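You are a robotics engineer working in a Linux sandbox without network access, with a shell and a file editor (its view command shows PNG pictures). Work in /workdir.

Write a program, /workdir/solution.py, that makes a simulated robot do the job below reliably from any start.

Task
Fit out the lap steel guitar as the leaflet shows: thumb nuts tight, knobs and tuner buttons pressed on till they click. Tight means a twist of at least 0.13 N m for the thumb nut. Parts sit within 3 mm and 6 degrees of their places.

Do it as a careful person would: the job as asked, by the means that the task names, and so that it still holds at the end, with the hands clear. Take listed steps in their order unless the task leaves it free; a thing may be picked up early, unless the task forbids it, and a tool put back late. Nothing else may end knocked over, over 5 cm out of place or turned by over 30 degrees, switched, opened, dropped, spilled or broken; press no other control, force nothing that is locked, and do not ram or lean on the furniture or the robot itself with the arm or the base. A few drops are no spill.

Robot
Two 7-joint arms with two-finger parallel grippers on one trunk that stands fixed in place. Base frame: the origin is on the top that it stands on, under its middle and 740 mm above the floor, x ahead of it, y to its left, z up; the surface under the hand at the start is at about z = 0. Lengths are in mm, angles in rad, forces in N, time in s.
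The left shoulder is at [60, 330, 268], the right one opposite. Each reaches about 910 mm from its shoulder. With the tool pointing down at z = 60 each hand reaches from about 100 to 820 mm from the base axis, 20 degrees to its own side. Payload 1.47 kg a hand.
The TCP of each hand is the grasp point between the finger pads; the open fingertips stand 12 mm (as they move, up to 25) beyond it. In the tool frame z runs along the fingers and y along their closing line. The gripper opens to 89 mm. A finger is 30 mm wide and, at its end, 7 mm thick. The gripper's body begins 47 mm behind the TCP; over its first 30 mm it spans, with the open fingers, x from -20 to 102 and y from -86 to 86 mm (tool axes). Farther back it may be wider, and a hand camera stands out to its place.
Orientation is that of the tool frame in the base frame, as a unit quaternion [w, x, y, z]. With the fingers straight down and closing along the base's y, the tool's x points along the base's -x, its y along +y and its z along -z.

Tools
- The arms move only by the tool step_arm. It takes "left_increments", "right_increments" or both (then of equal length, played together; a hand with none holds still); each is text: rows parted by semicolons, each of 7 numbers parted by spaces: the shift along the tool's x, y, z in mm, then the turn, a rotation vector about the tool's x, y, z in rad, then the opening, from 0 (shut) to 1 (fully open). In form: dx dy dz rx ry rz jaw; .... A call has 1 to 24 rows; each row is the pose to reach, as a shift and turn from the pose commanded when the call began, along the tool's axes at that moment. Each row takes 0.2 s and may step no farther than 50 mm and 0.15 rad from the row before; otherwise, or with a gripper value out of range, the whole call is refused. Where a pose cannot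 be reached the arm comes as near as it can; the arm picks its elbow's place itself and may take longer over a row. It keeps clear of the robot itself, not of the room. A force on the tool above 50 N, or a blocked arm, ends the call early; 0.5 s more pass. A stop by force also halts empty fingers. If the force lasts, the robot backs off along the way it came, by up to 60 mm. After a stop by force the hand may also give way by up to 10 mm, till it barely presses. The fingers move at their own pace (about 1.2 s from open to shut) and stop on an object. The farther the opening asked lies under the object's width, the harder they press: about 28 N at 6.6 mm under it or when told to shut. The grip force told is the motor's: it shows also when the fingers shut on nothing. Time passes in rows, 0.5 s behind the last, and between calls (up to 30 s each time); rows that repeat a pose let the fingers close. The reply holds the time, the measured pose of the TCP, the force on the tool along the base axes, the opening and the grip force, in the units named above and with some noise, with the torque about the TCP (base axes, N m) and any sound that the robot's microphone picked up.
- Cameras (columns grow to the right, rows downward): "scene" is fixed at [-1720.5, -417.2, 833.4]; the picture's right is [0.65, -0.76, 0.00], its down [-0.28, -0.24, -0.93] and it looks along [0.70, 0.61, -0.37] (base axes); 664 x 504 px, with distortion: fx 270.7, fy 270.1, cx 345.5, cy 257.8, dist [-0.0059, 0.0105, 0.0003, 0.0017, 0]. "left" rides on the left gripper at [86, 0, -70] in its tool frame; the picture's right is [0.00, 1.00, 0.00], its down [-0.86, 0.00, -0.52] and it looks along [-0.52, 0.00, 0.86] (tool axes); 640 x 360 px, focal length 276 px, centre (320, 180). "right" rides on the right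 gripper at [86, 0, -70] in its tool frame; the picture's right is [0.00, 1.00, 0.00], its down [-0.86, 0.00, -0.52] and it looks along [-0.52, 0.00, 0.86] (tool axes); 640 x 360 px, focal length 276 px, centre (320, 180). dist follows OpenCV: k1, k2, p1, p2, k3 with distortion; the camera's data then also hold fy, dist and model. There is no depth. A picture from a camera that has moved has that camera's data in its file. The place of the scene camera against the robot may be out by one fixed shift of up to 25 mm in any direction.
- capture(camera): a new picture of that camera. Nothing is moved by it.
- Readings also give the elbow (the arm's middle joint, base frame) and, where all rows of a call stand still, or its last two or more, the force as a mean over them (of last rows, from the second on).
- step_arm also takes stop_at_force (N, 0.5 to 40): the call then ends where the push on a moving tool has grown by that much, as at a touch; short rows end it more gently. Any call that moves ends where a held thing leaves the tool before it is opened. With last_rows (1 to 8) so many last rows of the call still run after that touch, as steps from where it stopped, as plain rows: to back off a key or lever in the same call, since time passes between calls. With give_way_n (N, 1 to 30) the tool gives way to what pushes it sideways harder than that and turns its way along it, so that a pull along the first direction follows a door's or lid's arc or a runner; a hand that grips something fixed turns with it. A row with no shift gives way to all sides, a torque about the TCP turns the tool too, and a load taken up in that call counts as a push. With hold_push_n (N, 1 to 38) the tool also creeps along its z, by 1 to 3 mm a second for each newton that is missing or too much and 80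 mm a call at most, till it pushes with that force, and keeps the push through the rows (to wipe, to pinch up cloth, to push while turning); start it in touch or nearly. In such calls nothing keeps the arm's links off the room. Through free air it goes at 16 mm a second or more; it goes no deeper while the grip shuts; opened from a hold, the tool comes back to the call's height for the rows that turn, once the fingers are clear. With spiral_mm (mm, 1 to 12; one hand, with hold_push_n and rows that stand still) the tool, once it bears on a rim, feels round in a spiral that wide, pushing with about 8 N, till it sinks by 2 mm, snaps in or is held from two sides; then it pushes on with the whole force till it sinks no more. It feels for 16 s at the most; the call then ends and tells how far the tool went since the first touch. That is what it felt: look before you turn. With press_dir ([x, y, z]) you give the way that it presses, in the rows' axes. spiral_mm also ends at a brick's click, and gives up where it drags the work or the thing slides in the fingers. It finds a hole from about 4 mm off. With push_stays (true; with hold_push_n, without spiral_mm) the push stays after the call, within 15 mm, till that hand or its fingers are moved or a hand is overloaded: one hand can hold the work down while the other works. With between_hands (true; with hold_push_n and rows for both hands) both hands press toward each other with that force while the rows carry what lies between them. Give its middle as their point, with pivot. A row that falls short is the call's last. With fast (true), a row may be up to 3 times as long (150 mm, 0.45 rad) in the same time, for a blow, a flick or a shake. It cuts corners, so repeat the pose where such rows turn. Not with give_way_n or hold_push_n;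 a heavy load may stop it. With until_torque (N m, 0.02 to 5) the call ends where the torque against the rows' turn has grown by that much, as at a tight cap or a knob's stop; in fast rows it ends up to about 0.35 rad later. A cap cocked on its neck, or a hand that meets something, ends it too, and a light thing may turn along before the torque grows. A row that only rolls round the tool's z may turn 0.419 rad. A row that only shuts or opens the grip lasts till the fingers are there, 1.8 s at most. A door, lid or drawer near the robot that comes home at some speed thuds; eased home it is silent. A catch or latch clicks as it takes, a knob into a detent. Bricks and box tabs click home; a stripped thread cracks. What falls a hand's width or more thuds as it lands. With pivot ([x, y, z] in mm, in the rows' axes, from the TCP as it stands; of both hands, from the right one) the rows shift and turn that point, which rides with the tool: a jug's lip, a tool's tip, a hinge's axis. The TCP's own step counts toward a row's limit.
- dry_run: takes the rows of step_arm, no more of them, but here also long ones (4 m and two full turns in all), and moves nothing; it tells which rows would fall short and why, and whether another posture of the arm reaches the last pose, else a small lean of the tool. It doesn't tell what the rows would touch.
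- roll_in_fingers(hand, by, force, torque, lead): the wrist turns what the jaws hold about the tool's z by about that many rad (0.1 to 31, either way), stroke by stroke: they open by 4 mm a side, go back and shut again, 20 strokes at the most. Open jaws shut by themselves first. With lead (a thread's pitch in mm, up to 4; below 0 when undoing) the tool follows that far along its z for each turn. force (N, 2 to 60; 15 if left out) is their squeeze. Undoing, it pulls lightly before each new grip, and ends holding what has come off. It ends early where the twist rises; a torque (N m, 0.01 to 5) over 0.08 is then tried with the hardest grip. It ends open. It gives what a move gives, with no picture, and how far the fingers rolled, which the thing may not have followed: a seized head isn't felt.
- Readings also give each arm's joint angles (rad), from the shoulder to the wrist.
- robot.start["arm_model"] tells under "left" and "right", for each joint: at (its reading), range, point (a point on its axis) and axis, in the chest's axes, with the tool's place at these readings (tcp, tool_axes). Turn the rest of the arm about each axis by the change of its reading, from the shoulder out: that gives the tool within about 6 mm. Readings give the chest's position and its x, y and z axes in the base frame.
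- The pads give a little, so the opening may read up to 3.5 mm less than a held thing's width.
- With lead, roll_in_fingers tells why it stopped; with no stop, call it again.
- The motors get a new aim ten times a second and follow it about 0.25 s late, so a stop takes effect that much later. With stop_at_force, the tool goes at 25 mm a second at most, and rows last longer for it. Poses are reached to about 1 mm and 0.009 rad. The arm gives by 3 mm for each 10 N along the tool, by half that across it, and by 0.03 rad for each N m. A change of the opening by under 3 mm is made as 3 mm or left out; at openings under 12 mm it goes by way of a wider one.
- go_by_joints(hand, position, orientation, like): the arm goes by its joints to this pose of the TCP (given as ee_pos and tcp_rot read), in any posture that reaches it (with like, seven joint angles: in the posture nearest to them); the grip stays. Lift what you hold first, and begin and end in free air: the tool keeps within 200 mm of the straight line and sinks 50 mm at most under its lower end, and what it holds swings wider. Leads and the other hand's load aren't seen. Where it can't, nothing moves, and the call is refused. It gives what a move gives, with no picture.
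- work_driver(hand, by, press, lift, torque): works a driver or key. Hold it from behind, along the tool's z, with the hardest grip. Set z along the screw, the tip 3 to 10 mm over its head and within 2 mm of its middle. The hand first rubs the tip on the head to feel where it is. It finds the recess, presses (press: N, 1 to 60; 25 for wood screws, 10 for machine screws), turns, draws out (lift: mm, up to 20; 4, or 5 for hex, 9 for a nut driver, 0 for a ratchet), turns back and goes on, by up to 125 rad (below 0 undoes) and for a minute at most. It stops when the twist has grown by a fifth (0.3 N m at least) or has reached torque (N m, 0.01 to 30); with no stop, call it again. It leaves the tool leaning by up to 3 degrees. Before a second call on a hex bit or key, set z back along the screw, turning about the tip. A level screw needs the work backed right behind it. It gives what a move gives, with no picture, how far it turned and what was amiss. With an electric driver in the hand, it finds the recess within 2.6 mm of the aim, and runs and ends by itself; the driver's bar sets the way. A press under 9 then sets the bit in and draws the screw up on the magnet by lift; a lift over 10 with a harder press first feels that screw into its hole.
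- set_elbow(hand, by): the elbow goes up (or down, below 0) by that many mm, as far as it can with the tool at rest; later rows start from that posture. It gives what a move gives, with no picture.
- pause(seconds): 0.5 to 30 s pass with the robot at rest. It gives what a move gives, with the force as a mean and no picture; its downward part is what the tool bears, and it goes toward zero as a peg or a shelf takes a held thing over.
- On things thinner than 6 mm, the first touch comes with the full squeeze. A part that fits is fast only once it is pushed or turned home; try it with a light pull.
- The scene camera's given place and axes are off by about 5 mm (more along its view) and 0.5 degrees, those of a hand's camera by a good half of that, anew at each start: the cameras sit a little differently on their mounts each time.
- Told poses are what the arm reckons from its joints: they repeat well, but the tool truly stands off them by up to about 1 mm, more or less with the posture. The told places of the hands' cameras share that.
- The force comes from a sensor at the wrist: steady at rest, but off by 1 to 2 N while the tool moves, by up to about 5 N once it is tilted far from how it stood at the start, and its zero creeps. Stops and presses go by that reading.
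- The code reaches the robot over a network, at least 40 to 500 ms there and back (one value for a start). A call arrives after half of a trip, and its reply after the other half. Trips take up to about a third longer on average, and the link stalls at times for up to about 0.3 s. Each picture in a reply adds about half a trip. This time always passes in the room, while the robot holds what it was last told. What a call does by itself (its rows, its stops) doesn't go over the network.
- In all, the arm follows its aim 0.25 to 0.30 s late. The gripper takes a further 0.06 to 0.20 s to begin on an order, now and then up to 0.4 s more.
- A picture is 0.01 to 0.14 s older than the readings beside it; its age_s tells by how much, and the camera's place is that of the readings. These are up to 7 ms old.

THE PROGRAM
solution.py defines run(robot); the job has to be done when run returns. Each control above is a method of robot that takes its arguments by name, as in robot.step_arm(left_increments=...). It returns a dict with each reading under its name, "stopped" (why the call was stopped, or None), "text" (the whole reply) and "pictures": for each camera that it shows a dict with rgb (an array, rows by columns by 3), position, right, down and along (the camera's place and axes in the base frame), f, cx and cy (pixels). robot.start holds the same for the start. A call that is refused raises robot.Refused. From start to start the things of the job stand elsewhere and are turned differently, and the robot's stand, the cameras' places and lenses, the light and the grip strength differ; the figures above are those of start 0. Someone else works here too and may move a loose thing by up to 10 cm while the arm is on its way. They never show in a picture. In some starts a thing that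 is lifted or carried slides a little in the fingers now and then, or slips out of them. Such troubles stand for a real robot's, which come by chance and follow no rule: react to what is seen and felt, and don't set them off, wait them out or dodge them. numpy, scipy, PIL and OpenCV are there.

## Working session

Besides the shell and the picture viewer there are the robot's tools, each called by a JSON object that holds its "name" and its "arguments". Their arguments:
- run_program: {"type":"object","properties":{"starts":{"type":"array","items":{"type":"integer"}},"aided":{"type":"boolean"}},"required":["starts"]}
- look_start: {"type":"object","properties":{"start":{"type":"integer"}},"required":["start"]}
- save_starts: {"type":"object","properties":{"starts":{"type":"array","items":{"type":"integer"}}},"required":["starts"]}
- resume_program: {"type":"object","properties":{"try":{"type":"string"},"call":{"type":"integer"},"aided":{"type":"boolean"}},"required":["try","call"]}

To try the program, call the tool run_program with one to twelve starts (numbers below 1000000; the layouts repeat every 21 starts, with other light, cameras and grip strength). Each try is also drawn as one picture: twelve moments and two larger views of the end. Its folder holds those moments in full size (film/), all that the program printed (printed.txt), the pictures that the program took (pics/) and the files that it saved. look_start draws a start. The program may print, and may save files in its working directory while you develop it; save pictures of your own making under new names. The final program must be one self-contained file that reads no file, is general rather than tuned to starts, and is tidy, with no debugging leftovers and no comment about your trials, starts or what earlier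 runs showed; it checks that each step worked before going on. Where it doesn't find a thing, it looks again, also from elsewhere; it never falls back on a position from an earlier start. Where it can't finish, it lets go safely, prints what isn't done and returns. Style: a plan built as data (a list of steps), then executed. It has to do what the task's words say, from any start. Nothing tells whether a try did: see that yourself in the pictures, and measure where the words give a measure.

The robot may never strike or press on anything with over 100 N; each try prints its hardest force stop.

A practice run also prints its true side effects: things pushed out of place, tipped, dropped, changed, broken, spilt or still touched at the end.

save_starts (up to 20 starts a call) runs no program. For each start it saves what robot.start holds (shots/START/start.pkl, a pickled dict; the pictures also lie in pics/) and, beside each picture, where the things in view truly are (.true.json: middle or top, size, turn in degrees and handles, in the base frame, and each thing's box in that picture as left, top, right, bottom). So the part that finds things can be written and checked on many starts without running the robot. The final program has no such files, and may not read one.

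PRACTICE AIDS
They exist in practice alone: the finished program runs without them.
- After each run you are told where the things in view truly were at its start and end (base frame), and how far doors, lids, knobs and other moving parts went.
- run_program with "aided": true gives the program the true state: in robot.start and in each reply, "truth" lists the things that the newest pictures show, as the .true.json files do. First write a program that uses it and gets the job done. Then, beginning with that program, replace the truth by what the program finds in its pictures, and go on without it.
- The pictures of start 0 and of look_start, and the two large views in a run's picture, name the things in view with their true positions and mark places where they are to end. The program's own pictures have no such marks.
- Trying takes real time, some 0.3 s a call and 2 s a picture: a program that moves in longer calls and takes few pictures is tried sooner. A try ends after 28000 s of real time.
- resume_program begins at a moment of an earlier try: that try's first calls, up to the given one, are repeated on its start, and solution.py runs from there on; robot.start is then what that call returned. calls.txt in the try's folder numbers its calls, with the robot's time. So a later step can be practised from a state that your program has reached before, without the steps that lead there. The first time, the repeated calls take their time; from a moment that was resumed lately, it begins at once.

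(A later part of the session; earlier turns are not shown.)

```bash
cd /workdir && cat src/c_vision.py
```

```text
# ------------------------------------------------------------------------------------------------------ vision


def sample(image, pixels, method=cv2.INTER_LINEAR):
    return cv2.remap(image, pixels.astype("f4"), None, method)


class View:
    """A picture of a hand camera, prepared for comparing shapes with it."""

    def __init__(self, arm, picture):
        self.arm = arm
        rgb = picture["rgb"].astype("f4")
        self.size = np.array(rgb.shape[1::-1])
        self.focal, self.centre = picture["f"], np.array([picture["cx"], picture["cy"]]) - 0.5
        axes = Rotation.from_matrix(np.array([picture[k] for k in ("right", "down", "along")]).T).as_matrix()
        self.told = frame(axes, picture["position"]) @ inverse(CAMERA)
        self.fingers = finger_solids(arm.opening)
        self.tone = cv2.GaussianBlur(np.sqrt(rgb + 6), (0, 0), 0.6)
        red, green, blue = cv2.split(np.log(cv2.GaussianBlur(rgb, (0, 0), 0.7) + 8))
        self.colour, self.likenesses = cv2.merge([red - green, green - blue, green]), {}
        self.glare = np.float32(rgb.max(2) > 245)
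        across, down = (cv2.Sobel(self.tone, -1, *order) / 8 for order in ((1, 0), (0, 1)))
        a, b, c = (across ** 2).sum(2), (down ** 2).sum(2), (across * down).sum(2)
        self.grain = cv2.GaussianBlur(cv2.merge([a - b, 2 * c]) / (a + b + 0.1)[..., None], (0, 0), 1.0)

    @property
    def tool(self):
        return shifted(self.told, -self.arm.camera_bias)

    @property
    def camera(self):
        return self.tool @ self.arm.mount

    def project(self, points):
        local = apply(inverse(self.camera), points)
        return local[..., :2] / np.maximum(local[..., 2:], 1) * self.focal + self.centre

    def pixel_rates(self, points, about):
        """How the pixels of the points move with a shift, and with a turn about the given point: (n, 2, 6)."""
        camera = self.camera
        local = apply(inverse(camera), points)
        shift = (camera[:3, :2].T - (local[:, :2] / local[:, 2:])[..., None] * camera[:3, 2])
        shift *= self.focal / local[:, 2, None, None]
        return np.concatenate([shift, np.cross((points - about)[:, None], shift)], 2)

    def pixel_moves(self, points, about, steps):
        return np.moveaxis(self.pixel_rates(points, about) @ steps, 2, 0)

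    def shows(self, points, others):
        """Which points lie in the picture with nothing before them."""
        pixels = self.project(points)
        seen = ((pixels > 6) & (pixels < self.size - 7)).all(1)
        seen[seen] = ~hidden(joined(others, placed(self.tool, self.fingers)), points[seen], self.camera[:3, 3])
        return seen

    def visible(self, edges, others):
        sight = self.camera[:3, 3] - edges[:, :3]
        first, second = (edges[:, 6:9] * sight).sum(1) > 0, (edges[:, 9:12] * sight).sum(1) > 0
        side_on = np.linalg.norm(np.cross(edges[:, 3:6], sight), axis=1) > 0.2 * np.linalg.norm(sight, axis=1)
        edges = edges[np.where(edges[:, 12] > 0, first != second, first | second) & side_on]
        return edges[self.shows(edges[:, :3], others)]

    def across(self, edges):
        """The pixels of the edge points, and the unit normals of the edges there."""
        pixels = self.project(edges[:, :3])
        way = self.project(edges[:, :3] + 0.1 * edges[:, 3:6]) - pixels
        return pixels, way[:, ::-1] * [-1, 1] / (np.linalg.norm(way, axis=1, keepdims=True) + 1e-12)

    def match(self, edges, reach, about):
        """For each edge point: how far off (px) the picture's edge lies, how clear it is, and the point's rates."""
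        if not len(edges):
            return np.zeros(0), np.zeros(0), np.zeros((0, 6))
        pixels, normals = self.across(edges)
        steps = np.arange(-reach - 1, reach + 1.01, 0.25)
        scan = pixels[:, None] + normals[:, None] * steps[:, None]
        along = normals[:, None, ::-1] * [1, -1]
        profile = sum(sample(self.tone, scan + along * side, cv2.INTER_CUBIC) for side in (-0.7, 0, 0.7)) / 3
        change = profile[:, 6:] - profile[:, :-6]
        slope, steps = np.linalg.norm(change, axis=2), steps[4:-4]
        before, here, after = slope[:, :-2], slope[:, 1:-1], slope[:, 2:]
        peak = (here > before) & (here >= after) & (change[:, 1:-1].sum(2) * edges[:, 13:] >= 0)
        best = np.arange(len(edges)), (peak * here * np.exp(-0.5 * (steps / reach) ** 2)).argmax(1)
        fine = 0.5 * (after[best] - before[best]) / np.maximum(2 * here[best] - before[best] - after[best], 1e-6)
        clear = peak[best] * here[best] ** 2 / (here[best] ** 2 + 0.6 ** 2)
        rates = np.einsum("ni,nij->nj", normals, self.pixel_rates(edges[:, :3], about))
        return steps[best[1]] + 0.25 * np.clip(fine, -1, 1), clear, rates

    def likeness(self, colour):
        """Per pixel, from 0 to 1, how well it agrees with a range of colours told against the table's."""
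        if colour not in self.likenesses:
            low, high = np.array(colour, "f4").T + self.arm.table_colour
            excess = np.maximum(np.maximum(low - self.colour, self.colour - high), 0) / np.float32([0.03, 0.05, 0.15])
            self.likenesses[colour] = np.exp(-0.5 * (excess ** 2).sum(2))
        return self.likenesses[colour]

    def uncovered(self, others):
        """Per pixel, 1 where neither the fingers nor the given solids are."""
        mask = np.ones(self.size[::-1], "f4")
        for row in joined(others, placed(self.tool, self.fingers)):
            points = skin(row[None], 5 if row[15] else 3)
            points = points[apply(inverse(self.camera), points)[:, 2] > 10]
            if len(points) > 2:
                cv2.fillConvexPoly(mask, cv2.convexHull(np.int32(self.project(points).round())), 0)
        return mask


def table_colour(views):
    """The colour in which one camera sees the table."""
    grid = np.array([[x, y, 0] for x in range(100, 331, 10) for y in range(-450, 451, 10)], float)
    seen = [sample(view.colour, view.project(grid)[None])[0][view.shows(grid, ROBOT)] for view in views]
    if sum(map(len, seen)) < 100:
        raise Trouble("too little of the table was seen")
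    return np.median(np.vstack(seen), 0)


@dataclass
class Sighting:
    pose: np.ndarray
    fit: float = 0.0  # the share of the edges in view that the pictures bear out
    share: float = 0.0  # the number of edge points in view, against those of the whole shape
    colour: float = 0.0

    @property
    def score(self):
        return self.fit * min(1.0, self.share / 0.5) * min(1.0, 0.5 + self.colour)

    @property
    def evidence(self):
        """Grows with each edge that is borne out, so it also tells a marked face from a plain one."""
        return (self.fit - 0.4) * self.share * min(1.0, 0.5 + self.colour)


SURE = 0.45  # a sighting with a lower score is not believed
SCATTER = np.vstack([np.zeros(6), np.random.default_rng(0).uniform(-2, 2, (1500, 6))])


def edge_weights(miss, clear, reach):
    return clear / (1 + (miss / (0.2 * reach + 0.1)) ** 2) / 0.5 ** 2


def agreement(shape, T, views, others, steps):
    """For each small step (6 by n) from the pose T, how well the shape's edges then run with the pictures' grain."""
    total, count = np.zeros(steps.shape[1]), 0
    for view in views:
        edges = view.visible(moved(T, shape.edges), others)
        edges = edges[::len(edges) // 160 + 1]
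        if len(edges):
            pixels, normals = view.across(edges)
            nx, ny = normals.T
            grain = sample(view.grain, pixels + view.pixel_moves(edges[:, :3], apply(T, shape.middle), steps))
            total += grain[..., 0] @ (nx * nx - ny * ny) + grain[..., 1] @ (2 * nx * ny)
            count += len(edges)
    return total / max(count, 12)


def locate(shape, guess, views, others, spread, axes=np.eye(3)):
    """Lays a shape's edges over the views. `spread` tells how far the guess may be off along and about `axes`."""
    to_world = np.kron(np.eye(2), axes) * np.multiply(spread, [1, 1, 1] + [math.pi / 180] * 3)
    middle = apply(guess, shape.middle)
    scores = agreement(shape, guess, views, others, to_world @ SCATTER.T)
    x = SCATTER[np.argmax(scores - 0.004 * (SCATTER ** 2).sum(1))].copy()

    for reach in (3, 2.5, 2, 1.5, 1.5):
        T = nudged(guess, to_world @ x, middle)
        if reach > 2:
            seen = [view.visible(moved(T, shape.edges), others) for view in views]
            seen = [moved(inverse(T), edges) for edges in seen]
        found = [view.match(moved(T, edges), reach, apply(T, shape.middle)) for view, edges in zip(views, seen)]
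        miss, clear, rates = (np.concatenate(column) for column in zip(*found))
        if len(miss) < 12:
            return Sighting(guess)
        rates, step = rates @ to_world, np.zeros(6)
        for _ in range(4):
            weights = edge_weights(miss - rates @ step, clear, reach) * min(1, 60 / (len(miss) + 1))
            step = np.linalg.solve(rates.T @ (weights[:, None] * rates) + np.eye(6), rates.T @ (weights * miss) - x)
        x += step
    T = nudged(guess, to_world @ x, middle)
    fit = (clear * np.exp(-0.5 * ((miss - rates @ step) / 0.7) ** 2)).mean()
    return Sighting(T, fit, len(miss) / shape.edges_in_view, colour_match(shape, T, views, others))


def top_layer(shape, T):
    """Points just under the surface that is up when the shape lies at T."""
    points = apply(T, shape.core)
    return points[np.argsort(-points[:, 2])[:50]]


def colour_match(shape, T, views, others):
    """How well the pictures have the shape's colour where it would be. Glare may hide any colour."""
    points, values = top_layer(shape, T), [np.zeros(0)]
    for view in views:
        seen = points[view.shows(points, others)]
        if len(seen):
            values.append(sample(np.maximum(view.likeness(shape.colour), view.glare), view.project(seen)[None])[0])
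    values = np.concatenate(values)
    return values.sum() / max(len(values), 1)


def patches(shape, rest, views, masks, area, count):
    """Where in the area (x0, y0, x1, y1) the colour has the outline of the shape when that lies as `rest`."""
    step = max(1.5, shape.size[0] / 130, shape.size[1] / 130)
    middle = np.r_[apply(rest, shape.middle)[:2], np.median(top_layer(shape, rest)[:, 2])]
    xs, ys = np.arange(area[0], area[2], step), np.arange(area[1], area[3], step)
    grid = np.stack(np.meshgrid(xs, ys, middle[2] + 2), -1)[:, :, 0]
    evidence, weight = 0, 0.3
    for view, mask in zip(views, masks):
        pixels = view.project(grid)
        evidence, weight = evidence + sample(view.likeness(shape.colour) * mask, pixels), weight + sample(mask, pixels)
    evidence = evidence / weight

    length = max(shape.size)
    ticks = np.arange(-(length / 2 + 20) // step, (length / 2 + 20) // step + 2) * step
    ticks -= ticks.mean()
    disc = np.stack(np.meshgrid(ticks, ticks, middle[2]), -1)[:, :, 0]
    gap = distances(placed(shifted(rest, [-middle[0], -middle[1], 0]), shape.solids), disc.reshape(-1, 3)).min(0)
    inside, around = gap < 0, (gap > 4) & (gap < 10 + 2 * step)
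    stencil = (inside / inside.sum() - 0.7 * around / around.sum()).reshape(disc.shape[:2]).astype("f4")
    upright = abs(rest[2, 2]) > 0.9
    turns = [0] if shape.round and upright else np.arange(0, 360 if shape is BODY else 180, max(1.5, 250 / length))
    best, yaws = np.full(evidence.shape, -1.0, "f4"), np.zeros(evidence.shape)
    for yaw in turns:
        turn = cv2.getRotationMatrix2D(((len(ticks) - 1) / 2,) * 2, -yaw, 1)
        score = cv2.filter2D(evidence, -1, cv2.warpAffine(stencil, turn, stencil.shape), borderType=cv2.BORDER_CONSTANT)
        yaws[score > best] = yaw
        best = np.maximum(best, score)

    guesses = []
    while len(guesses) < count and best.max() > 0.12:
        row, column = np.unravel_index(best.argmax(), best.shape)
        guess = pose(*grid[row, column, :2], 0, yaws[row, column]) @ shifted(rest, [-middle[0], -middle[1], 0])
        guesses.append(guess)
        cv2.circle(best, (int(column), int(row)), int(max(10, min(shape.size[:2]) / 2) / step), -1, -1)
    return guesses


def lying_spread(shape, doubt):
    """The spread of a guess for a shape that lies flat and may be off by about `doubt` mm."""
    return [doubt, doubt, 0.05, 0.01, 0.01, 0.01 if shape.round else min(6.0, 120 * doubt / max(shape.size))]


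def find(shape, views, others, area, levels, count=1, hints=()):
    """The best sightings of a shape that stands upright in the area, at any of the levels, or near any of `hints`."""
    masks = [view.uncovered(others[tops(others) > min(levels) + 4]) for view in views]
    tries = count + 3 + len(views) // 2
    guesses = [guess for z in levels for guess in patches(shape, pose(z=z), views, masks, area, tries)]
    if shape.repeat == 360:
        guesses += [guess @ pose(yaw=180) for guess in guesses]
    sightings = []
    for guess in [*hints, *guesses]:
        sighting = locate(shape, guess, views, others, lying_spread(shape, 2 + max(shape.size) / 80))
        sightings.append(locate(shape, sighting.pose, views, others, lying_spread(shape, 1.5)))
    kept = []
    for sighting in sorted(sightings, key=lambda s: -s.score):
        taken = joined(others, *[placed(other.pose, shape.solids) for other in kept])
        if len(kept) < count and sighting.score > SURE and clearance(taken, apply(sighting.pose, shape.core)) > -0.5:
            kept.append(sighting)
    return kept


def grope(shape, T, views, others, spread):
    """Works toward the pose that best covers the shape's colour and edges, by ever smaller trial steps."""
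    for size in 0.62 ** np.arange(6):
        steps = (SCATTER[:400] * size * np.multiply(spread, [1, 1, 1] + [math.pi / 180] * 3)).T
        middle, points, covered = apply(T, shape.middle), apply(T, shape.core[:90]), [np.zeros((400, 1))]
        for view in views:
            seen = points[view.shows(points, others)]
            if len(seen):
                pixels = view.project(seen) + view.pixel_moves(seen, middle, steps)
                covered.append(sample(view.likeness(shape.colour), pixels))
        scores = np.hstack(covered).mean(1) + agreement(shape, T, views, others, steps)
        T = nudged(T, steps[:, np.argsort(-scores)[:6]].mean(1), middle)
    return T


def find_fallen(shape, views, others, area, hints=()):
    """Sightings, the best first, of a shape that may lie in the area in any attitude, on the table or on something."""
    _, width, height = shape.size
    attitudes = [pose()] + [pose(0, height / 2, width / 2, roll=90)] * (shape.tumbles and not shape.round)
    guesses, centre = list(hints), shape.core.mean(0)
    for level in (0, 20, 43):
        masks = [view.uncovered(others[tops(others) > level + 4]) for view in views]
        for T in [T for A in attitudes for T in patches(shape, shifted(A, level * UP), views, masks, area, 3)]:
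            turns = [T, T @ (pose(roll=180) if shape.tumbles else pose(yaw=180))]
            turns += [pose(yaw=yaw, roll=90) for yaw in range(0, 360, 60) if shape.round]
            guesses += [frame(turn[:3, :3], apply(T, centre)) @ pose(*-centre) for turn in turns]
    swing = min(15, 900 / max(shape.size))

    def refined(poses):
        poses = [*poses, *[grope(shape, T, views, others, [4, 4, 6, 12, 12, swing]) for T in poses]]
        return sorted([locate(shape, T, views, others, [1, 1, 1, 3, 3, swing / 5]) for T in poses],
                      key=lambda s: -s.evidence)

    sightings = refined(guesses)
    for _ in range(2):
        slides = np.array([-0.06, 0, 0.06] if shape is FRETBOARD else [0]) * shape.size[0]
        again = refined([s.pose @ pose(x) for s in sightings[:4] for x in slides])
        sightings = sorted(sightings + again, key=lambda s: -s.evidence)
    return sightings


def levelled(shape, sighting, views, others, levels):
    """The sighting's pose, set exactly upright and onto one of the levels if the views bear that out."""
    T = sighting.pose
    z = min([*levels, T[2, 3]], key=lambda level: abs(level - T[2, 3]) or 2.5)
    flat = locate(shape, pose(*apply(T, shape.middle)[:2], z, yaw_of(T)), views, others, lying_spread(shape, 1.5))
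    return flat.pose if tilt_of(T) < 20 and flat.fit > sighting.fit - 0.1 + tilt_of(T) / 150 else T


def calibrate(body, T, views, others, doubt):
    """Finds the body and the true place of each camera on its hand together, from views of it from many sides."""
    arms = list({view.arm.side: view.arm for view in views}.values())
    spread = np.r_[[10, 10, 0.02, 1e-5, 1e-5, 0.05], np.tile([3, 3, 5, 0.005, 0.005, 0.005], len(arms))]
    normal, pull = np.diag(spread ** -2.0), np.zeros(len(spread))
    for view in views:
        alone = locate(body, T, [view], others, [doubt] * 3 + [0.1, 0.1, 0.3])
        if alone.fit < 0.3:
            continue
        camera = view.camera
        edges = view.visible(moved(alone.pose, body.edges), others)
        miss, clear, rates = view.match(edges, 1.5, camera[:3, 3])
        weights = edge_weights(miss, clear, 1.5)
        pixels, normals = view.across(edges)
        miss += ((pixels - view.project(apply(T @ inverse(alone.pose), edges[:, :3]))) * normals).sum(1)
        wobble = np.diag([0.3 ** -2] * 3 + [0.001 ** -2] * 3)
        known = rates.T @ (weights[:, None] * rates)
        keep = wobble @ np.linalg.inv(known + wobble)
        effect, at = np.zeros((6, len(spread))), 6 + 6 * arms.index(view.arm)
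        effect[:, :6] = np.eye(6)
        effect[:3, 3:6] = np.cross(np.eye(3), camera[:3, 3] - T[:3, 3]).T
        effect[:, at:at + 6] = -np.kron(np.eye(2), camera[:3, :3])
        normal += effect.T @ keep @ known @ effect
        pull += effect.T @ keep @ rates.T @ (weights * miss)
    step = np.linalg.solve(normal, pull)
    for arm, change in zip(arms, step[6:].reshape(-1, 6)):
        arm.mount = arm.mount @ nudged(np.eye(4), change, np.zeros(3))
    return nudged(T, step[:6], T[:3, 3])
```

```bash
cd /workdir && cat src/a_geometry.py; cat off.py; cat dev.py; cat x_slip.py x_slip2.py; cat pics.py
```

```text
"""Fits out the lap steel guitar with two arms and their hand cameras.

The job is the list PLAN. Every thing is known by its shape alone: it is found by its colour and placed exactly by
laying its edges over the pictures. Lengths are in mm, forces in N, and angles in degrees unless a name says rad.
"""
import math
from contextlib import suppress
from dataclasses import dataclass, replace
from functools import lru_cache
from itertools import product

import cv2
import numpy as np
from scipy.spatial.transform import Rotation

# ------------------------------------------------------------------------------------------------------- poses

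UP = np.array([0.0, 0.0, 1.0])


def frame(axes, place):
    T = np.eye(4)
    T[:3, :3], T[:3, 3] = axes, place
    return T


def pose(x=0, y=0, z=0, yaw=0, pitch=0, roll=0):
    return frame(Rotation.from_euler("ZYX", [yaw, pitch, roll], degrees=True).as_matrix(), [x, y, z])


def inverse(T):
    return frame(T[:3, :3].T, -T[:3, :3].T @ T[:3, 3])


def apply(T, points):
    return np.asarray(points, float) @ T[:3, :3].T + T[:3, 3]


def shifted(T, by):
    return frame(T[:3, :3], T[:3, 3] + by)


def nudged(T, step, about):
    """T after a shift step[:3] and a turn step[3:] (rotation vector, rad) about the given point."""
    turn = Rotation.from_rotvec(step[3:]).as_matrix()
    return frame(turn @ T[:3, :3], turn @ (T[:3, 3] - about) + about + step[:3])


def rotation_rad(T):
    return Rotation.from_matrix(T[:3, :3]).as_rotvec()


def offset(a, b):
    """How far two poses are apart: in mm, and in degrees."""
    return np.linalg.norm(a[:3, 3] - b[:3, 3]), math.degrees(np.linalg.norm(rotation_rad(inverse(a) @ b)))


def angle_between(a, b):
    return math.degrees(math.acos(np.clip(np.dot(a, b), -1, 1)))


def yaw_of(T, axis=0):
    return math.degrees(math.atan2(T[1, axis], T[0, axis]))


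def tilt_of(T):
    return angle_between(T[:3, 2], UP)


def tool_pose(x, y, z, heading, lean=0):
    """Fingers down, with the camera on the side of `heading` and the wrist leaning that way by `lean`."""
    return pose(x, y, z, heading, lean, 180)


# ------------------------------------------------------------------------------------------------------ solids
# A solid is a row: its axes (9), middle (3), half sizes (3) and the radius of its upright corners (1).


def solid(T, size, radius=0):
    return np.r_[T[:3, :3].ravel(), T[:3, 3], np.divide(size, 2), radius][None]


def block(x, y, bottom, top, length, width, radius=0, yaw=0):
    return solid(pose(x, y, (bottom + top) / 2, yaw), [length, width, top - bottom], radius)


def post(x, y, bottom, top, radius):
    return block(x, y, bottom, top, 2 * radius, 2 * radius, radius)


def joined(*groups):
    return np.vstack([np.zeros((0, 16)), *groups])


def placed(T, solids):
    axes = (T[:3, :3] @ solids[:, :9].reshape(-1, 3, 3)).reshape(-1, 9)
    return np.hstack([axes, apply(T, solids[:, 9:12]), solids[:, 12:]])


def swollen(solids, by):
    return solids + np.r_[np.zeros(12), [by] * 4]


def in_solid_axes(solids, points):
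    return (points[None] - solids[:, None, 9:12]) @ solids[:, :9].reshape(-1, 3, 3)


def distances(solids, points):
    """The signed distance from each solid (rows) to each point (columns)."""
    radius = solids[:, 15:]
    x, y, z = np.moveaxis(np.abs(in_solid_axes(solids, points)) - solids[:, None, 12:15], 2, 0)

    def corner(a, b):
        return np.hypot(np.maximum(a, 0), np.maximum(b, 0)) + np.minimum(np.maximum(a, b), 0)

    return corner(corner(x + radius, y + radius) - radius, z)


def clearance(solids, points, limit=30.0):
    """The least distance between the solids and the points, told up to the limit."""
    middle = (points.min(0) + points.max(0)) / 2
    near = distances(solids, middle[None])[:, 0] < np.linalg.norm(points - middle, axis=1).max() + limit
    return float(distances(solids[near], points).min(initial=limit))


def tops(solids):
    return solids[:, 11] + (np.abs(solids[:, 6:9]) * solids[:, 12:15]).sum(1)


def hidden(solids, points, eye, margin=0.5):
    """Which points the solids hide from the eye. Round solids count as eight-sided."""
    sides = np.array([[1, 0, 0], [0, 1, 0], [0, 0, 1], [0.7071, 0.7071, 0], [0.7071, -0.7071, 0]]).T
    slant = (solids[:, 12:14].sum(1) - 2 * solids[:, 15]) * 0.7071 + solids[:, 15]
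    half = np.column_stack([solids[:, 12:15], slant, slant])[:, None] + margin
    start = in_solid_axes(solids, eye[None]) @ sides
    way = in_solid_axes(solids, points) @ sides - start + 1e-9
    a, b = (-half - start) / way, (half - start) / way
    enters, leaves = np.minimum(a, b).max(2), np.maximum(a, b).min(2)
    return ((enters < leaves) & (leaves > 0) & (enters < 1 - 2 / np.linalg.norm(points - eye, axis=1))).any(0)


def skin(solids, most=7, spacing=4.0):
    """Points spread over the surfaces of the solids."""
    points = []
    for row in solids:
        half, radius = row[12:15], row[15]
        counts = np.clip(np.ceil(2 * half / spacing).astype(int) + 1, 2, most)
        grid = np.stack(np.meshgrid(*[np.linspace(-1, 1, n) for n in counts]), -1).reshape(-1, 3)
        grid = grid[np.abs(grid).max(1) > 0.999] * half
        over = np.sign(grid[:, :2]) * np.maximum(np.abs(grid[:, :2]) - (half[:2] - radius), 0)
        grid[:, :2] -= over * np.maximum(1 - radius / (np.linalg.norm(over, axis=1, keepdims=True) + 1e-9), 0)
        points.append(grid @ row[:9].reshape(3, 3).T + row[9:12])
    return np.vstack(points)


# ------------------------------------------------------------------------------------------------------- edges
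# An edge point is a row: its place (3), its direction (3), the normals of the two faces that meet there (6),
# whether it shows only on the outline (1), and whether it bounds a dark (1) or a bright (-1) mark, or neither (0).

DARK, BRIGHT = 1, -1


def line(a, b, faces=(UP, UP), outline=0, mark=0, gap=2.5):
    a, b = np.array(a, float), np.array(b, float)
    length = np.linalg.norm(b - a)
    count = max(2, round(length / gap))
    along = 0.06 + 0.88 * (np.arange(count)[:, None] + 0.5) / count
    return np.hstack([a + along * (b - a), np.tile(np.r_[(b - a) / length, *faces, outline, mark], (count, 1))])


def polygon(corners, z, mark=0, gap=2.5):
    """A flat figure that faces up, with its corners counterclockwise."""
    return np.vstack([line([*a, z], [*b, z], mark=mark, gap=gap) for a, b in zip(corners, np.roll(corners, -1, 0))])


def corners_of(x, y, length, width):
    return np.array([[1, -1], [1, 1], [-1, 1], [-1, -1]]) * [length / 2, width / 2] + [x, y]


def stripe(x, z, length, width, mark, gap):
    """The two long sides of a thin line that runs along y."""
    ends = corners_of(x, 0, width, length)
    return np.vstack([line([*ends[i], z], [*ends[i + 1], z], mark=mark, gap=gap) for i in (0, 2)])


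def box(length, width, bottom, top, gap=2.5):
    """The twelve edges of a box; the long ones are sampled more thinly, so that the ends have a say."""
    corners = corners_of(0, 0, length, width)
    normals = [[1, 0, 0], [0, 1, 0], [-1, 0, 0], [0, -1, 0]]
    edges = []
    for i, (a, b) in enumerate(zip(corners, np.roll(corners, -1, 0))):
        step = gap * (1.5 if i % 2 else 0.8)
        edges += [line([*a, top], [*b, top], (normals[i], UP), gap=step),
                  line([*a, bottom], [*b, bottom], (normals[i], -UP), gap=step),
                  line([*a, bottom], [*a, top], (normals[i], normals[i - 1]), outline=1, gap=gap)]
    return np.vstack(edges)


def ring(x, y, z, radius, count=12, faces=((0, 1), (0, 1)), outline=0, mark=0):
    """A level circle; each face's normal is given as (outward, up)."""
    angle = (np.arange(count) + 0.5) * 2 * np.pi / count
    out = np.column_stack([np.cos(angle), np.sin(angle), 0 * angle])
    return np.hstack([[x, y, z] + radius * out, np.cross(UP, out), *[out * a + UP * b for a, b in faces],
                      np.tile([outline, mark], (count, 1))])


def flank(x, y, low, high, gap=1.5, facets=24):
    """The outline of a cone's side between two (radius, height) points."""
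    def out(i):
        return np.array([math.cos(2 * math.pi * i / facets), math.sin(2 * math.pi * i / facets), 0])

    def normal(i):
        return out(i) * (high[1] - low[1]) + UP * (low[0] - high[0])

    return np.vstack([line([x, y, low[1]] + low[0] * out(i), [x, y, high[1]] + high[0] * out(i),
                           (normal(i - 0.5), normal(i + 0.5)), outline=1, gap=gap) for i in range(facets)])


def turned(*profile):
    """The edges of a round part, from its (radius, height) profile, bottom to top."""
    steps = list(zip(profile, profile[1:]))
    normals = [(0, -1)] + [(b[1] - a[1], a[0] - b[0]) for a, b in steps] + [(0, 1)]
    rings = [ring(0, 0, z, r, 32, normals[i:i + 2], outline=0 < i < len(steps)) for i, (r, z) in enumerate(profile)]
    return np.vstack(rings + [flank(0, 0, a, b) for a, b in steps if b[1] - a[1] > 2])


def moved(T, edges):
    turned_vectors = (edges[:, :12].reshape(-1, 3) @ T[:3, :3].T).reshape(-1, 12)
    turned_vectors[:, :3] += T[:3, 3]
    return np.hstack([turned_vectors, edges[:, 12:]])


# -------------------------------------------------------------------------------------------------------- hand

FULL_OPENING = 88.8
FINGER_HALF_WIDTH = 15
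CAMERA = pose(86, 0, -70, 90, 0, -31.15)


def fingertip(opening):
    """How far the fingertips stand beyond the TCP."""
    return math.sqrt(55 ** 2 - (35.5 - (FULL_OPENING - opening) / 2) ** 2) - 30


def finger_solids(opening):
    """The fingers and their links, in the tool frame."""
    tip, solids = fingertip(opening), []
    base = np.array([opening / 2 + 9, tip - 41])
    knuckle = np.array([48 + 0.32 * opening, -38 - 0.36 * opening]) + [-3, 0]
    link, (y, z) = knuckle - base, (knuckle + base) / 2
    for side in (-1, 1):
        solids += [block(0, side * (opening / 2 + 3.5), tip - 11, tip, 2 * FINGER_HALF_WIDTH, 7),
                   block(0, side * (opening / 2 + 6), tip - 44, tip - 11, 2 * FINGER_HALF_WIDTH + 1, 12),
                   solid(pose(0, side * y, z, roll=side * math.degrees(math.atan2(link[1], link[0]))),
                         [19, np.linalg.norm(link) + 20, 20])]
    return joined(*solids)


PALM = joined(block(0, 0, -100, -47, 62, 102, 12), block(0, 0, -165, -100, 76, 102, 25),
              block(-45, 0, -122, -85, 26, 36), solid(pose(92, 0, -83, pitch=-31), [32, 32, 32]),
              block(55, 0, -110, -92, 60, 30), post(0, 0, -270, -165, 41))
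PALM_SKIN = skin(PALM, 5)


@lru_cache(maxsize=None)
def finger_skin(opening):
    return skin(finger_solids(opening), 6, 6.0)
# offline helpers
import numpy as np,pickle,glob,time,os,sys
exec(''.join(open(f).read() for f in sorted(glob.glob('src/[a-f]_*.py'))))
np.set_printoptions(suppress=True,precision=2,linewidth=170)
from layouts import layout
SH={s.name:s for s in(FRETBOARD,SURROUND,PICKUP,BRIDGE,PLATE,NUT_BAR,KNOB,THUMB_NUT,BUTTON)}
CAL=pickle.load(open('cal.pkl','rb'))
class Stub:
    def __init__(s,side): s.side=side; s.opening=88.8; s.camera_bias=np.zeros(3); s.mount=CAMERA.copy(); s.table_colour=np.float32([.28,.38,4.77]); s.b=[]
def load(f,arms):
    d=pickle.load(open(f,'rb')); a=arms[d.get('side') or ('left' if 'L' in f.split('/')[-1] else 'right')]; a.opening=d.get('opening',88.8); v=View(a,d['pic']); v.d=d; v.name=f
    return v
def views_of(s,files):
    arms={k:Stub(k) for k in('left','right')}
    for k,a in arms.items(): a.mount,a.camera_bias,a.table_colour=CAL[s][1][k]
    return [load(f,arms) for f in files]
def truepose(t):
    yaw=t['yaw']+(90 if t['size'][1]>t['size'][0] else 0)+(180 if t['name']=='fretboard' else 0)
    return pose(*t['centre'][:2],t['foot_top_z'][0],yaw)
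def draw(v,items,S=3,others=joined()):
    im=cv2.resize(v.d['pic']['rgb'][:,:,::-1],None,fx=S,fy=S,interpolation=cv2.INTER_CUBIC); im=(255*(im/255)**.75).astype('u1')
    for sh,T in items:
        for u in v.project(v.visible(moved(T,sh.edges),others)[:,:3]): cv2.circle(im,tuple(np.int32((u+.5)*S)),int(S>1),(0,255,0),-1)
    return im
ALL={**SH,**{s.name:s for s in BYSTANDERS},'body':BODY}
def rv(run,n):
    """a saved view of a practice run, with the bench as it was"""
    d=pickle.load(open(glob.glob(f'runs/{run}*/v{n:03d}.pkl')[0],'rb')); a=Stub(d['side']); a.opening=d['opening']; a.mount=d['mount']; a.camera_bias=d['bias']; a.table_colour=d['table']
    v=View(a,d['pic']); v.d=d; b=v.b=Bench(); b.scenery=d['scenery']
    if d['body'] is not None: b.body=Part(BODY,d['body']); b.backdrop=placed(d['body'] if d['body'][0,0]>0 else d['body']@pose(yaw=180),BACKDROP)
    b.loose=[Part(ALL[n],T) for n,T in d['loose']]; b.fitted={i:Part(ALL[n],T) for i,(n,T) in enumerate(d['fitted'])}
    v.held=None
    if d['load']:
        T=v.tool@inverse(d['load'][1]); v.held=min((p for p in b.loose if p.shape.name==d['load'][0]),key=lambda p:np.linalg.norm(p.pose[:3,3]-T[:3,3])); v.held.pose=T
    return v
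def show(run,ns,out='v/m.png',S=1,cols=2,crop=None,marks=True):
    ims=[]
    for n in ns:
        v=rv(run,n); b=v.b; im=cv2.resize(v.d['pic']['rgb'][:,:,::-1],None,fx=S,fy=S,interpolation=cv2.INTER_CUBIC); im=(255*(im/255)**.75).astype('u1')
        if marks:
            for p in [b.body,*b.loose,*b.fitted.values()]:
                if p is not None:
                    for u in v.project(v.visible(moved(p.pose,p.shape.edges),b.things(p))[:,:3]): cv2.circle(im,tuple(np.int32((u+.5)*S)),int(S>1.5),(0,255,0),-1)
            m=cv2.resize(v.uncovered(joined()),None,fx=S,fy=S); im[cv2.Canny((m*255).astype('u1'),50,100)>0]=(0,0,255)
        if crop: im=im[int(crop[1]*S):int(crop[3]*S),int(crop[0]*S):int(crop[2]*S)]
        im=np.ascontiguousarray(im); cv2.putText(im,str(n),(3,14),0,.5,(0,255,255),1); ims.append(im)
    while len(ims)%cols: ims.append(ims[0]*0)
    cv2.imwrite(out,np.vstack([np.hstack(ims[i:i+cols]) for i in range(0,len(ims),cols)]))


# ===== practice wrapper (never part of the final program) =====
import pickle as _pk, time as _tm, traceback as _tb, sys as _sys
np.set_printoptions(suppress=True, precision=2, linewidth=200)
_S = dict(n=0, t=0.0, pic=0, truth=[], job=None, t0=_tm.time())
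class _Budget(BaseException): pass
def _log(*a): print('[%3d %6.1f]' % (_S['n'], _S['t']), *a, flush=True)
def _p(T): return '(%.1f %.1f %.1f y%.1f t%.1f)' % (*T[:3, 3], yaw_of(T), tilt_of(T))
def _err(shape, T):
    body = shape.name == 'body'; name = 'lap steel body' if body else shape.name
    c = apply(T, [0, 0, 30] if body else shape.middle); L = [t for t in _S['truth'] or [] if t['name'] == name]
    if not L: return ''
    t = min(L, key=lambda t: np.linalg.norm(c - t['centre']))
    return 'err%s tilt %s' % ((c - t['centre']).round(1), t['tilt'])
class _Bot:
    def __init__(s, r): s.r = r; s.start = r.start; s.Refused = r.Refused; _S['t'] = r.start['time']
    def __getattr__(s, name):
        def f(**kw):
            _S['n'] += 1
            if _S['n'] > DEV_CALLS or _S['t'] > DEV_TIME: raise _Budget()
            try: r = getattr(s.r, name)(**kw)
            except s.Refused as e: _log('REFUSED', name, str(e)[:300]); _S['n'] -= 1; raise
            if r.get('time'): _S['t'] = r['time']
            if r.get('pictures'): _S['truth'] = r.get('truth'); _S['last'] = r['pictures']
            x = ' | '.join(l for l in r['text'].split('\n') if not l.split(':')[0].startswith(('left_', 'right_', 'chest', 'time', 'stops so far')) and 'allow a turn' not in l and 'head pan' not in l and 'every row is in' not in l)
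            if name != 'capture' and x.strip(' |') and not ('changed by as much' in x and len(x) < 220 and 'heard' not in x): _log('  ~', name, x[:400])
            return r
        return f
def _wrap(cls, name, show):
    g = getattr(cls, name)
    def f(self, *a, **k):
        c = _tm.process_time()
        try: out = g(self, *a, **k)
        except Trouble as e: _log('  !', name, e); raise
        m = show(self, out, *a, **k); c = _tm.process_time() - c
        if m is not None: _log(' ', name, m, '(cpu %.1f)' % c if c > 1.5 else '')
        return out
    setattr(cls, name, f)
def _look(arm, view):
    _S['pic'] += 1; b = _S['job'].bench; pic = _S['last'][arm.side]
    st = lambda p: (p.shape.name, p.pose)
    _pk.dump(dict(pic=pic, side=arm.side, opening=arm.opening, mount=arm.mount, bias=arm.camera_bias, table=arm.table_colour, truth=_S['truth'], n=_S['n'],
                  body=b.body and b.body.pose, loose=[st(p) for p in b.loose if not p.lost], fitted=[st(p) for p in b.fitted.values()], scenery=b.scenery,
                  load=arm.load and (arm.load.part.shape.name, arm.load.hold)), open('v%03d.pkl' % _S['n'], 'wb'))
_wrap(Arm, 'look', _look)
_wrap(Arm, 'go', lambda arm, o, goal, q: None if np.abs(q - arm.joints).max() < .2 and offset(goal, arm.pose)[0] < 2 else '%s %s wanted %s got %s %s' % (arm.side, _p(goal), q, arm.joints, _p(arm.pose)))
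_loc2 = locate_twice
def locate_twice(shape, guess, view, others, narrow, wide, axes=np.eye(3)):
    s = _loc2(shape, guess, view, others, narrow, wide, axes); m = shape.middle if shape.name != 'body' else apply(inverse(guess), view.tool[:3, 3] * [1, 1, 0] + [0, 0, 40])
    _log('    see', shape.name, 'fit %.2f share %.2f' % (s.fit, s.share), 'd', (apply(s.pose, m) - apply(guess, m)) @ axes, np.degrees(rotation_rad(s.pose @ inverse(guess))) @ axes, _err(shape, s.pose)); return s
_find = find
def find(shape, views, *a, **k):
    F = _find(shape, views, *a, **k)
    if _quiet: return F
    _log('    find', shape.name, len(views), ' ; '.join('%s %.2f(f%.2f s%.2f c%.2f) %s' % (_p(s.pose), s.score, s.fit, s.share, s.colour, _err(shape, s.pose)) for s in F)); return F
def _inplace(b, ok, step, view):
    part = b.fitted[step]; s = locate(part.shape, part.pose, [view], b.things(part), [1, 1, 1, 1, 1, 0.7])
    return '%s fit %.2f share %.2f col %.2f d %s %.1fdeg %s' % (ok, s.fit, s.share, s.colour, s.pose[:3, 3] - part.pose[:3, 3], offset(s.pose, part.pose)[1], _err(part.shape, part.pose))
_wrap(Bench, 'in_place', lambda b, ok, step, view: (lambda m: None if 'share 0.00' in m or _sys._getframe(4).f_code.co_name == 'review' or _sys._getframe(3).f_code.co_name == '<genexpr>' else m)(_inplace(b, ok, step, view)))
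_fn = Bench.follow_neighbours
def _nb(b, part, views):
    global _quiet
    old = [(p, p.pose) for p in b.loose]; _quiet = True; _fn(b, part, views); _quiet = False
    for p, T in old:
        if offset(T, p.pose)[0] > 3: _log('  NEIGHBOUR', p.shape.name, _p(T), '->', _p(p.pose), _err(p.shape, p.pose))
Bench.follow_neighbours = _nb; _quiet = False
_wrap(Bench, 'follow_body', lambda b, o, v: '%s %s' % (_p(b.body.pose), _err(BODY, b.body.pose)))
_wrap(Bench, 'find_body', lambda b, s, *a: '%s fit %.2f share %.2f %s' % (_p(s.pose), s.fit, s.share, _err(BODY, s.pose)))
_wrap(Job, 'survey', lambda j, o, *a: 'body %s %s mounts %s' % (_p(j.bench.body.pose), _err(BODY, j.bench.body.pose), [(inverse(CAMERA) @ a.mount)[:3, 3] for a in j.arms]))
_wrap(Job, 'drag_clear', lambda j, o, p, s: '%s %s' % (p.shape.name, _p(p.pose)))
_wrap(Job, 'choose', lambda j, o, step: 'NONE' if o[0] is None else '%s %s at %s tool %s lean %d w %d open %d %s' % (o[0].arm.side, step.shape.name, _p(o[0].part.pose), _p(o[0].tool), o[0].slant / 1.4, o[0].width, o[0].opening, 'RELAY %d' % o[0].relays if o[1] is None else ''))
_wrap(Job, 'take', lambda j, o, g: '%s opening %.1f' % (o, g.arm.opening))
_wrap(Job, 'get_ready', lambda j, o, g: None if o else 'False  shunned %d' % len(j.shunned))
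_wrap(Job, 'lower', lambda j, gap, g, T, *a, **k: 'gap %.2f at %s off %s F %s%s' % (gap, _p(T), (g.arm.pose @ inverse(g.hold))[:2, 3] - T[:2, 3], g.arm.force, '  <<<<< HIGH' if gap > 1.2 else ''))
_wrap(Job, 'start_thread', lambda j, o, g: '%s bottom %.1f F %s' % (o, (g.arm.pose @ inverse(g.hold))[2, 3], g.arm.force))
_wrap(Job, 'carry_out', lambda j, o, step: '%s %s  ======== real %.0f s' % (step, j.done(step), _tm.time() - _S['t0']))
_wrap(Bench, 'candidates', lambda b, L, shape, views, *a: '%s %d views: ' % (shape.name, len(views)) + ' ; '.join('%s ev%.2f(f%.2f s%.2f c%.2f) %s' % (_p(s.pose), s.evidence, s.fit, s.share, s.colour, _err(shape, s.pose)) for s in L[:3]))
_wrap(Bench, 'add', lambda b, o, p: '%s %s %s' % (p.shape.name, _p(p.pose), 'loose' if p in b.loose else 'FITTED'))
_wrap(Job, 'review', lambda j, o: 'left: %s' % [str(s) for s in PLAN if not j.done(s)])
_shift = Arm.shift
def _sh(arm, by, *a, **k):
    o = _shift(arm, by, *a, **k)
    if _sys._getframe(1).f_code.co_name == 'press' and arm.clicked and by[2] < 0: _log('      press', _p(arm.pose), arm.force)
    return o
Arm.shift = _sh
_init = Job.__init__
def _i(j, r): _init(j, r); _S['job'] = j
Job.__init__ = _i
_run = run
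DEV_TIME, DEV_CALLS = 2000, 1000
def run(robot):
    try: _run(_Bot(robot))
    except _Budget: print('BUDGET EXHAUSTED')
    print('-' * 2500)
    _log('end; real %.0f s' % (_tm.time() - _S['t0']))

# practice only: lets each kind of part go once during a carry, to exercise the recovery
_todo = set(SEARCH_ORDER); _rng = []
_bring = Job.bring
def _br(job, arm, goal):
    if not _rng: _rng.append(np.random.default_rng(int(abs(arm.robot.start['left_ee_pos'][0]) * 10) + SALT))
    if arm.load and arm.load.part.shape in _todo:
        shape = arm.load.part.shape; _todo.discard(shape); share = _rng[0].uniform(0, 1.05)
        for other in job.arms:
            if other is not arm: job.park(other)
        stops = route(arm, goal, joined(TABLE, job.bench.obstacles(arm.load.part)))
        path = [q for a, b in zip([arm.joints] + [s[1] for s in stops], [s[1] for s in stops]) for q in np.linspace(a, b, 10)]
        k = min(int(share * len(path)), len(path) - 1)
        for s in stops[:k // 10]: arm.go(*s)
        arm.go(arm.chain.forward(path[k])[0], path[k])
        _log('DROP', shape.name, 'share %.2f' % share, _p(arm.pose @ inverse(arm.load.hold)))
        w = arm.load.width; arm.set_jaw(w + 6)
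        arm.set_jaw(0)
        _log('not noticed', arm.opening)
    return _bring(job, arm, goal)
Job.bring = _br
class _Skip(Exception): pass
def _sk(job, step): raise _Skip()
Job.screw = _sk
_co = Job.carry_out; _n = {}
def _c(job, step):
    _n[step.shape] = _n.get(step.shape, 0) + 1
    if _n[step.shape] > 1 and step.shape.round: return
    with suppress(_Skip): _co(job, step)
Job.carry_out = _c
PASSES = 1; SALT = 2; DEV_TIME, DEV_CALLS = 2200, 1200

# practice only: lets the fretboard go once during its carry, to exercise the recovery
_todo = {FRETBOARD}; _rng = []
del PLAN[1:]
_missing = Bench.missing
Bench.missing = lambda b, shape: _missing(b, shape) + {THUMB_NUT: 2, KNOB: 2, BUTTON: 6, FRETBOARD: 0}.get(shape, 1)
_bring = Job.bring
def _br(job, arm, goal):
    if not _rng: _rng.append(np.random.default_rng(int(abs(arm.robot.start['left_ee_pos'][0]) * 10) + SALT))
    if arm.load and arm.load.part.shape in _todo:
        shape = arm.load.part.shape; _todo.discard(shape); share = _rng[0].uniform(0.3, 1.4)
        for other in job.arms:
            if other is not arm: job.park(other)
        if share > 1:
            _bring(job, arm, goal); arm.shift([75 * min(1, (share - 1) / 0.3), 0, 0])
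        else:
            stops = route(arm, goal, joined(TABLE, job.bench.obstacles(arm.load.part)))
            path = [q for a, b in zip([arm.joints] + [s[1] for s in stops], [s[1] for s in stops]) for q in np.linspace(a, b, 10)]
            k = min(int(share * len(path)), len(path) - 1)
            for s in stops[:k // 10]: arm.go(*s)
            arm.go(arm.chain.forward(path[k])[0], path[k])
        _log('DROP', shape.name, 'share %.2f' % share, _p(arm.pose @ inverse(arm.load.hold)))
        w = arm.load.width; arm.set_jaw(w + 6)
        arm.set_jaw(0)
        _log('not noticed', arm.opening)
    return _bring(job, arm, goal)
Job.bring = _br
PASSES = 1; SALT = 3; DEV_TIME, DEV_CALLS = 800, 400
import glob,json,re,cv2,numpy as np
def pics(run):
    caps=[int(l.split()[0]) for l in open(f'runs/{run}/calls.txt') if 'capture' in l]
    fs=sorted([f for f in glob.glob(f'runs/{run}/pics/*.png') if not f.split('/')[-1].startswith('000')],key=lambda f:int(f.split('/')[-1].split('_')[0]))
    assert len(caps)==len(fs); return dict(zip(caps,fs))
def zoom(f,u,v,r=22,S=5):
    im=cv2.imread(f); im=cv2.copyMakeBorder(im,r,r,r,r,0); return cv2.resize(im[int(v):int(v)+2*r,int(u):int(u)+2*r],None,fx=S,fy=S,interpolation=cv2.INTER_CUBIC)
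```

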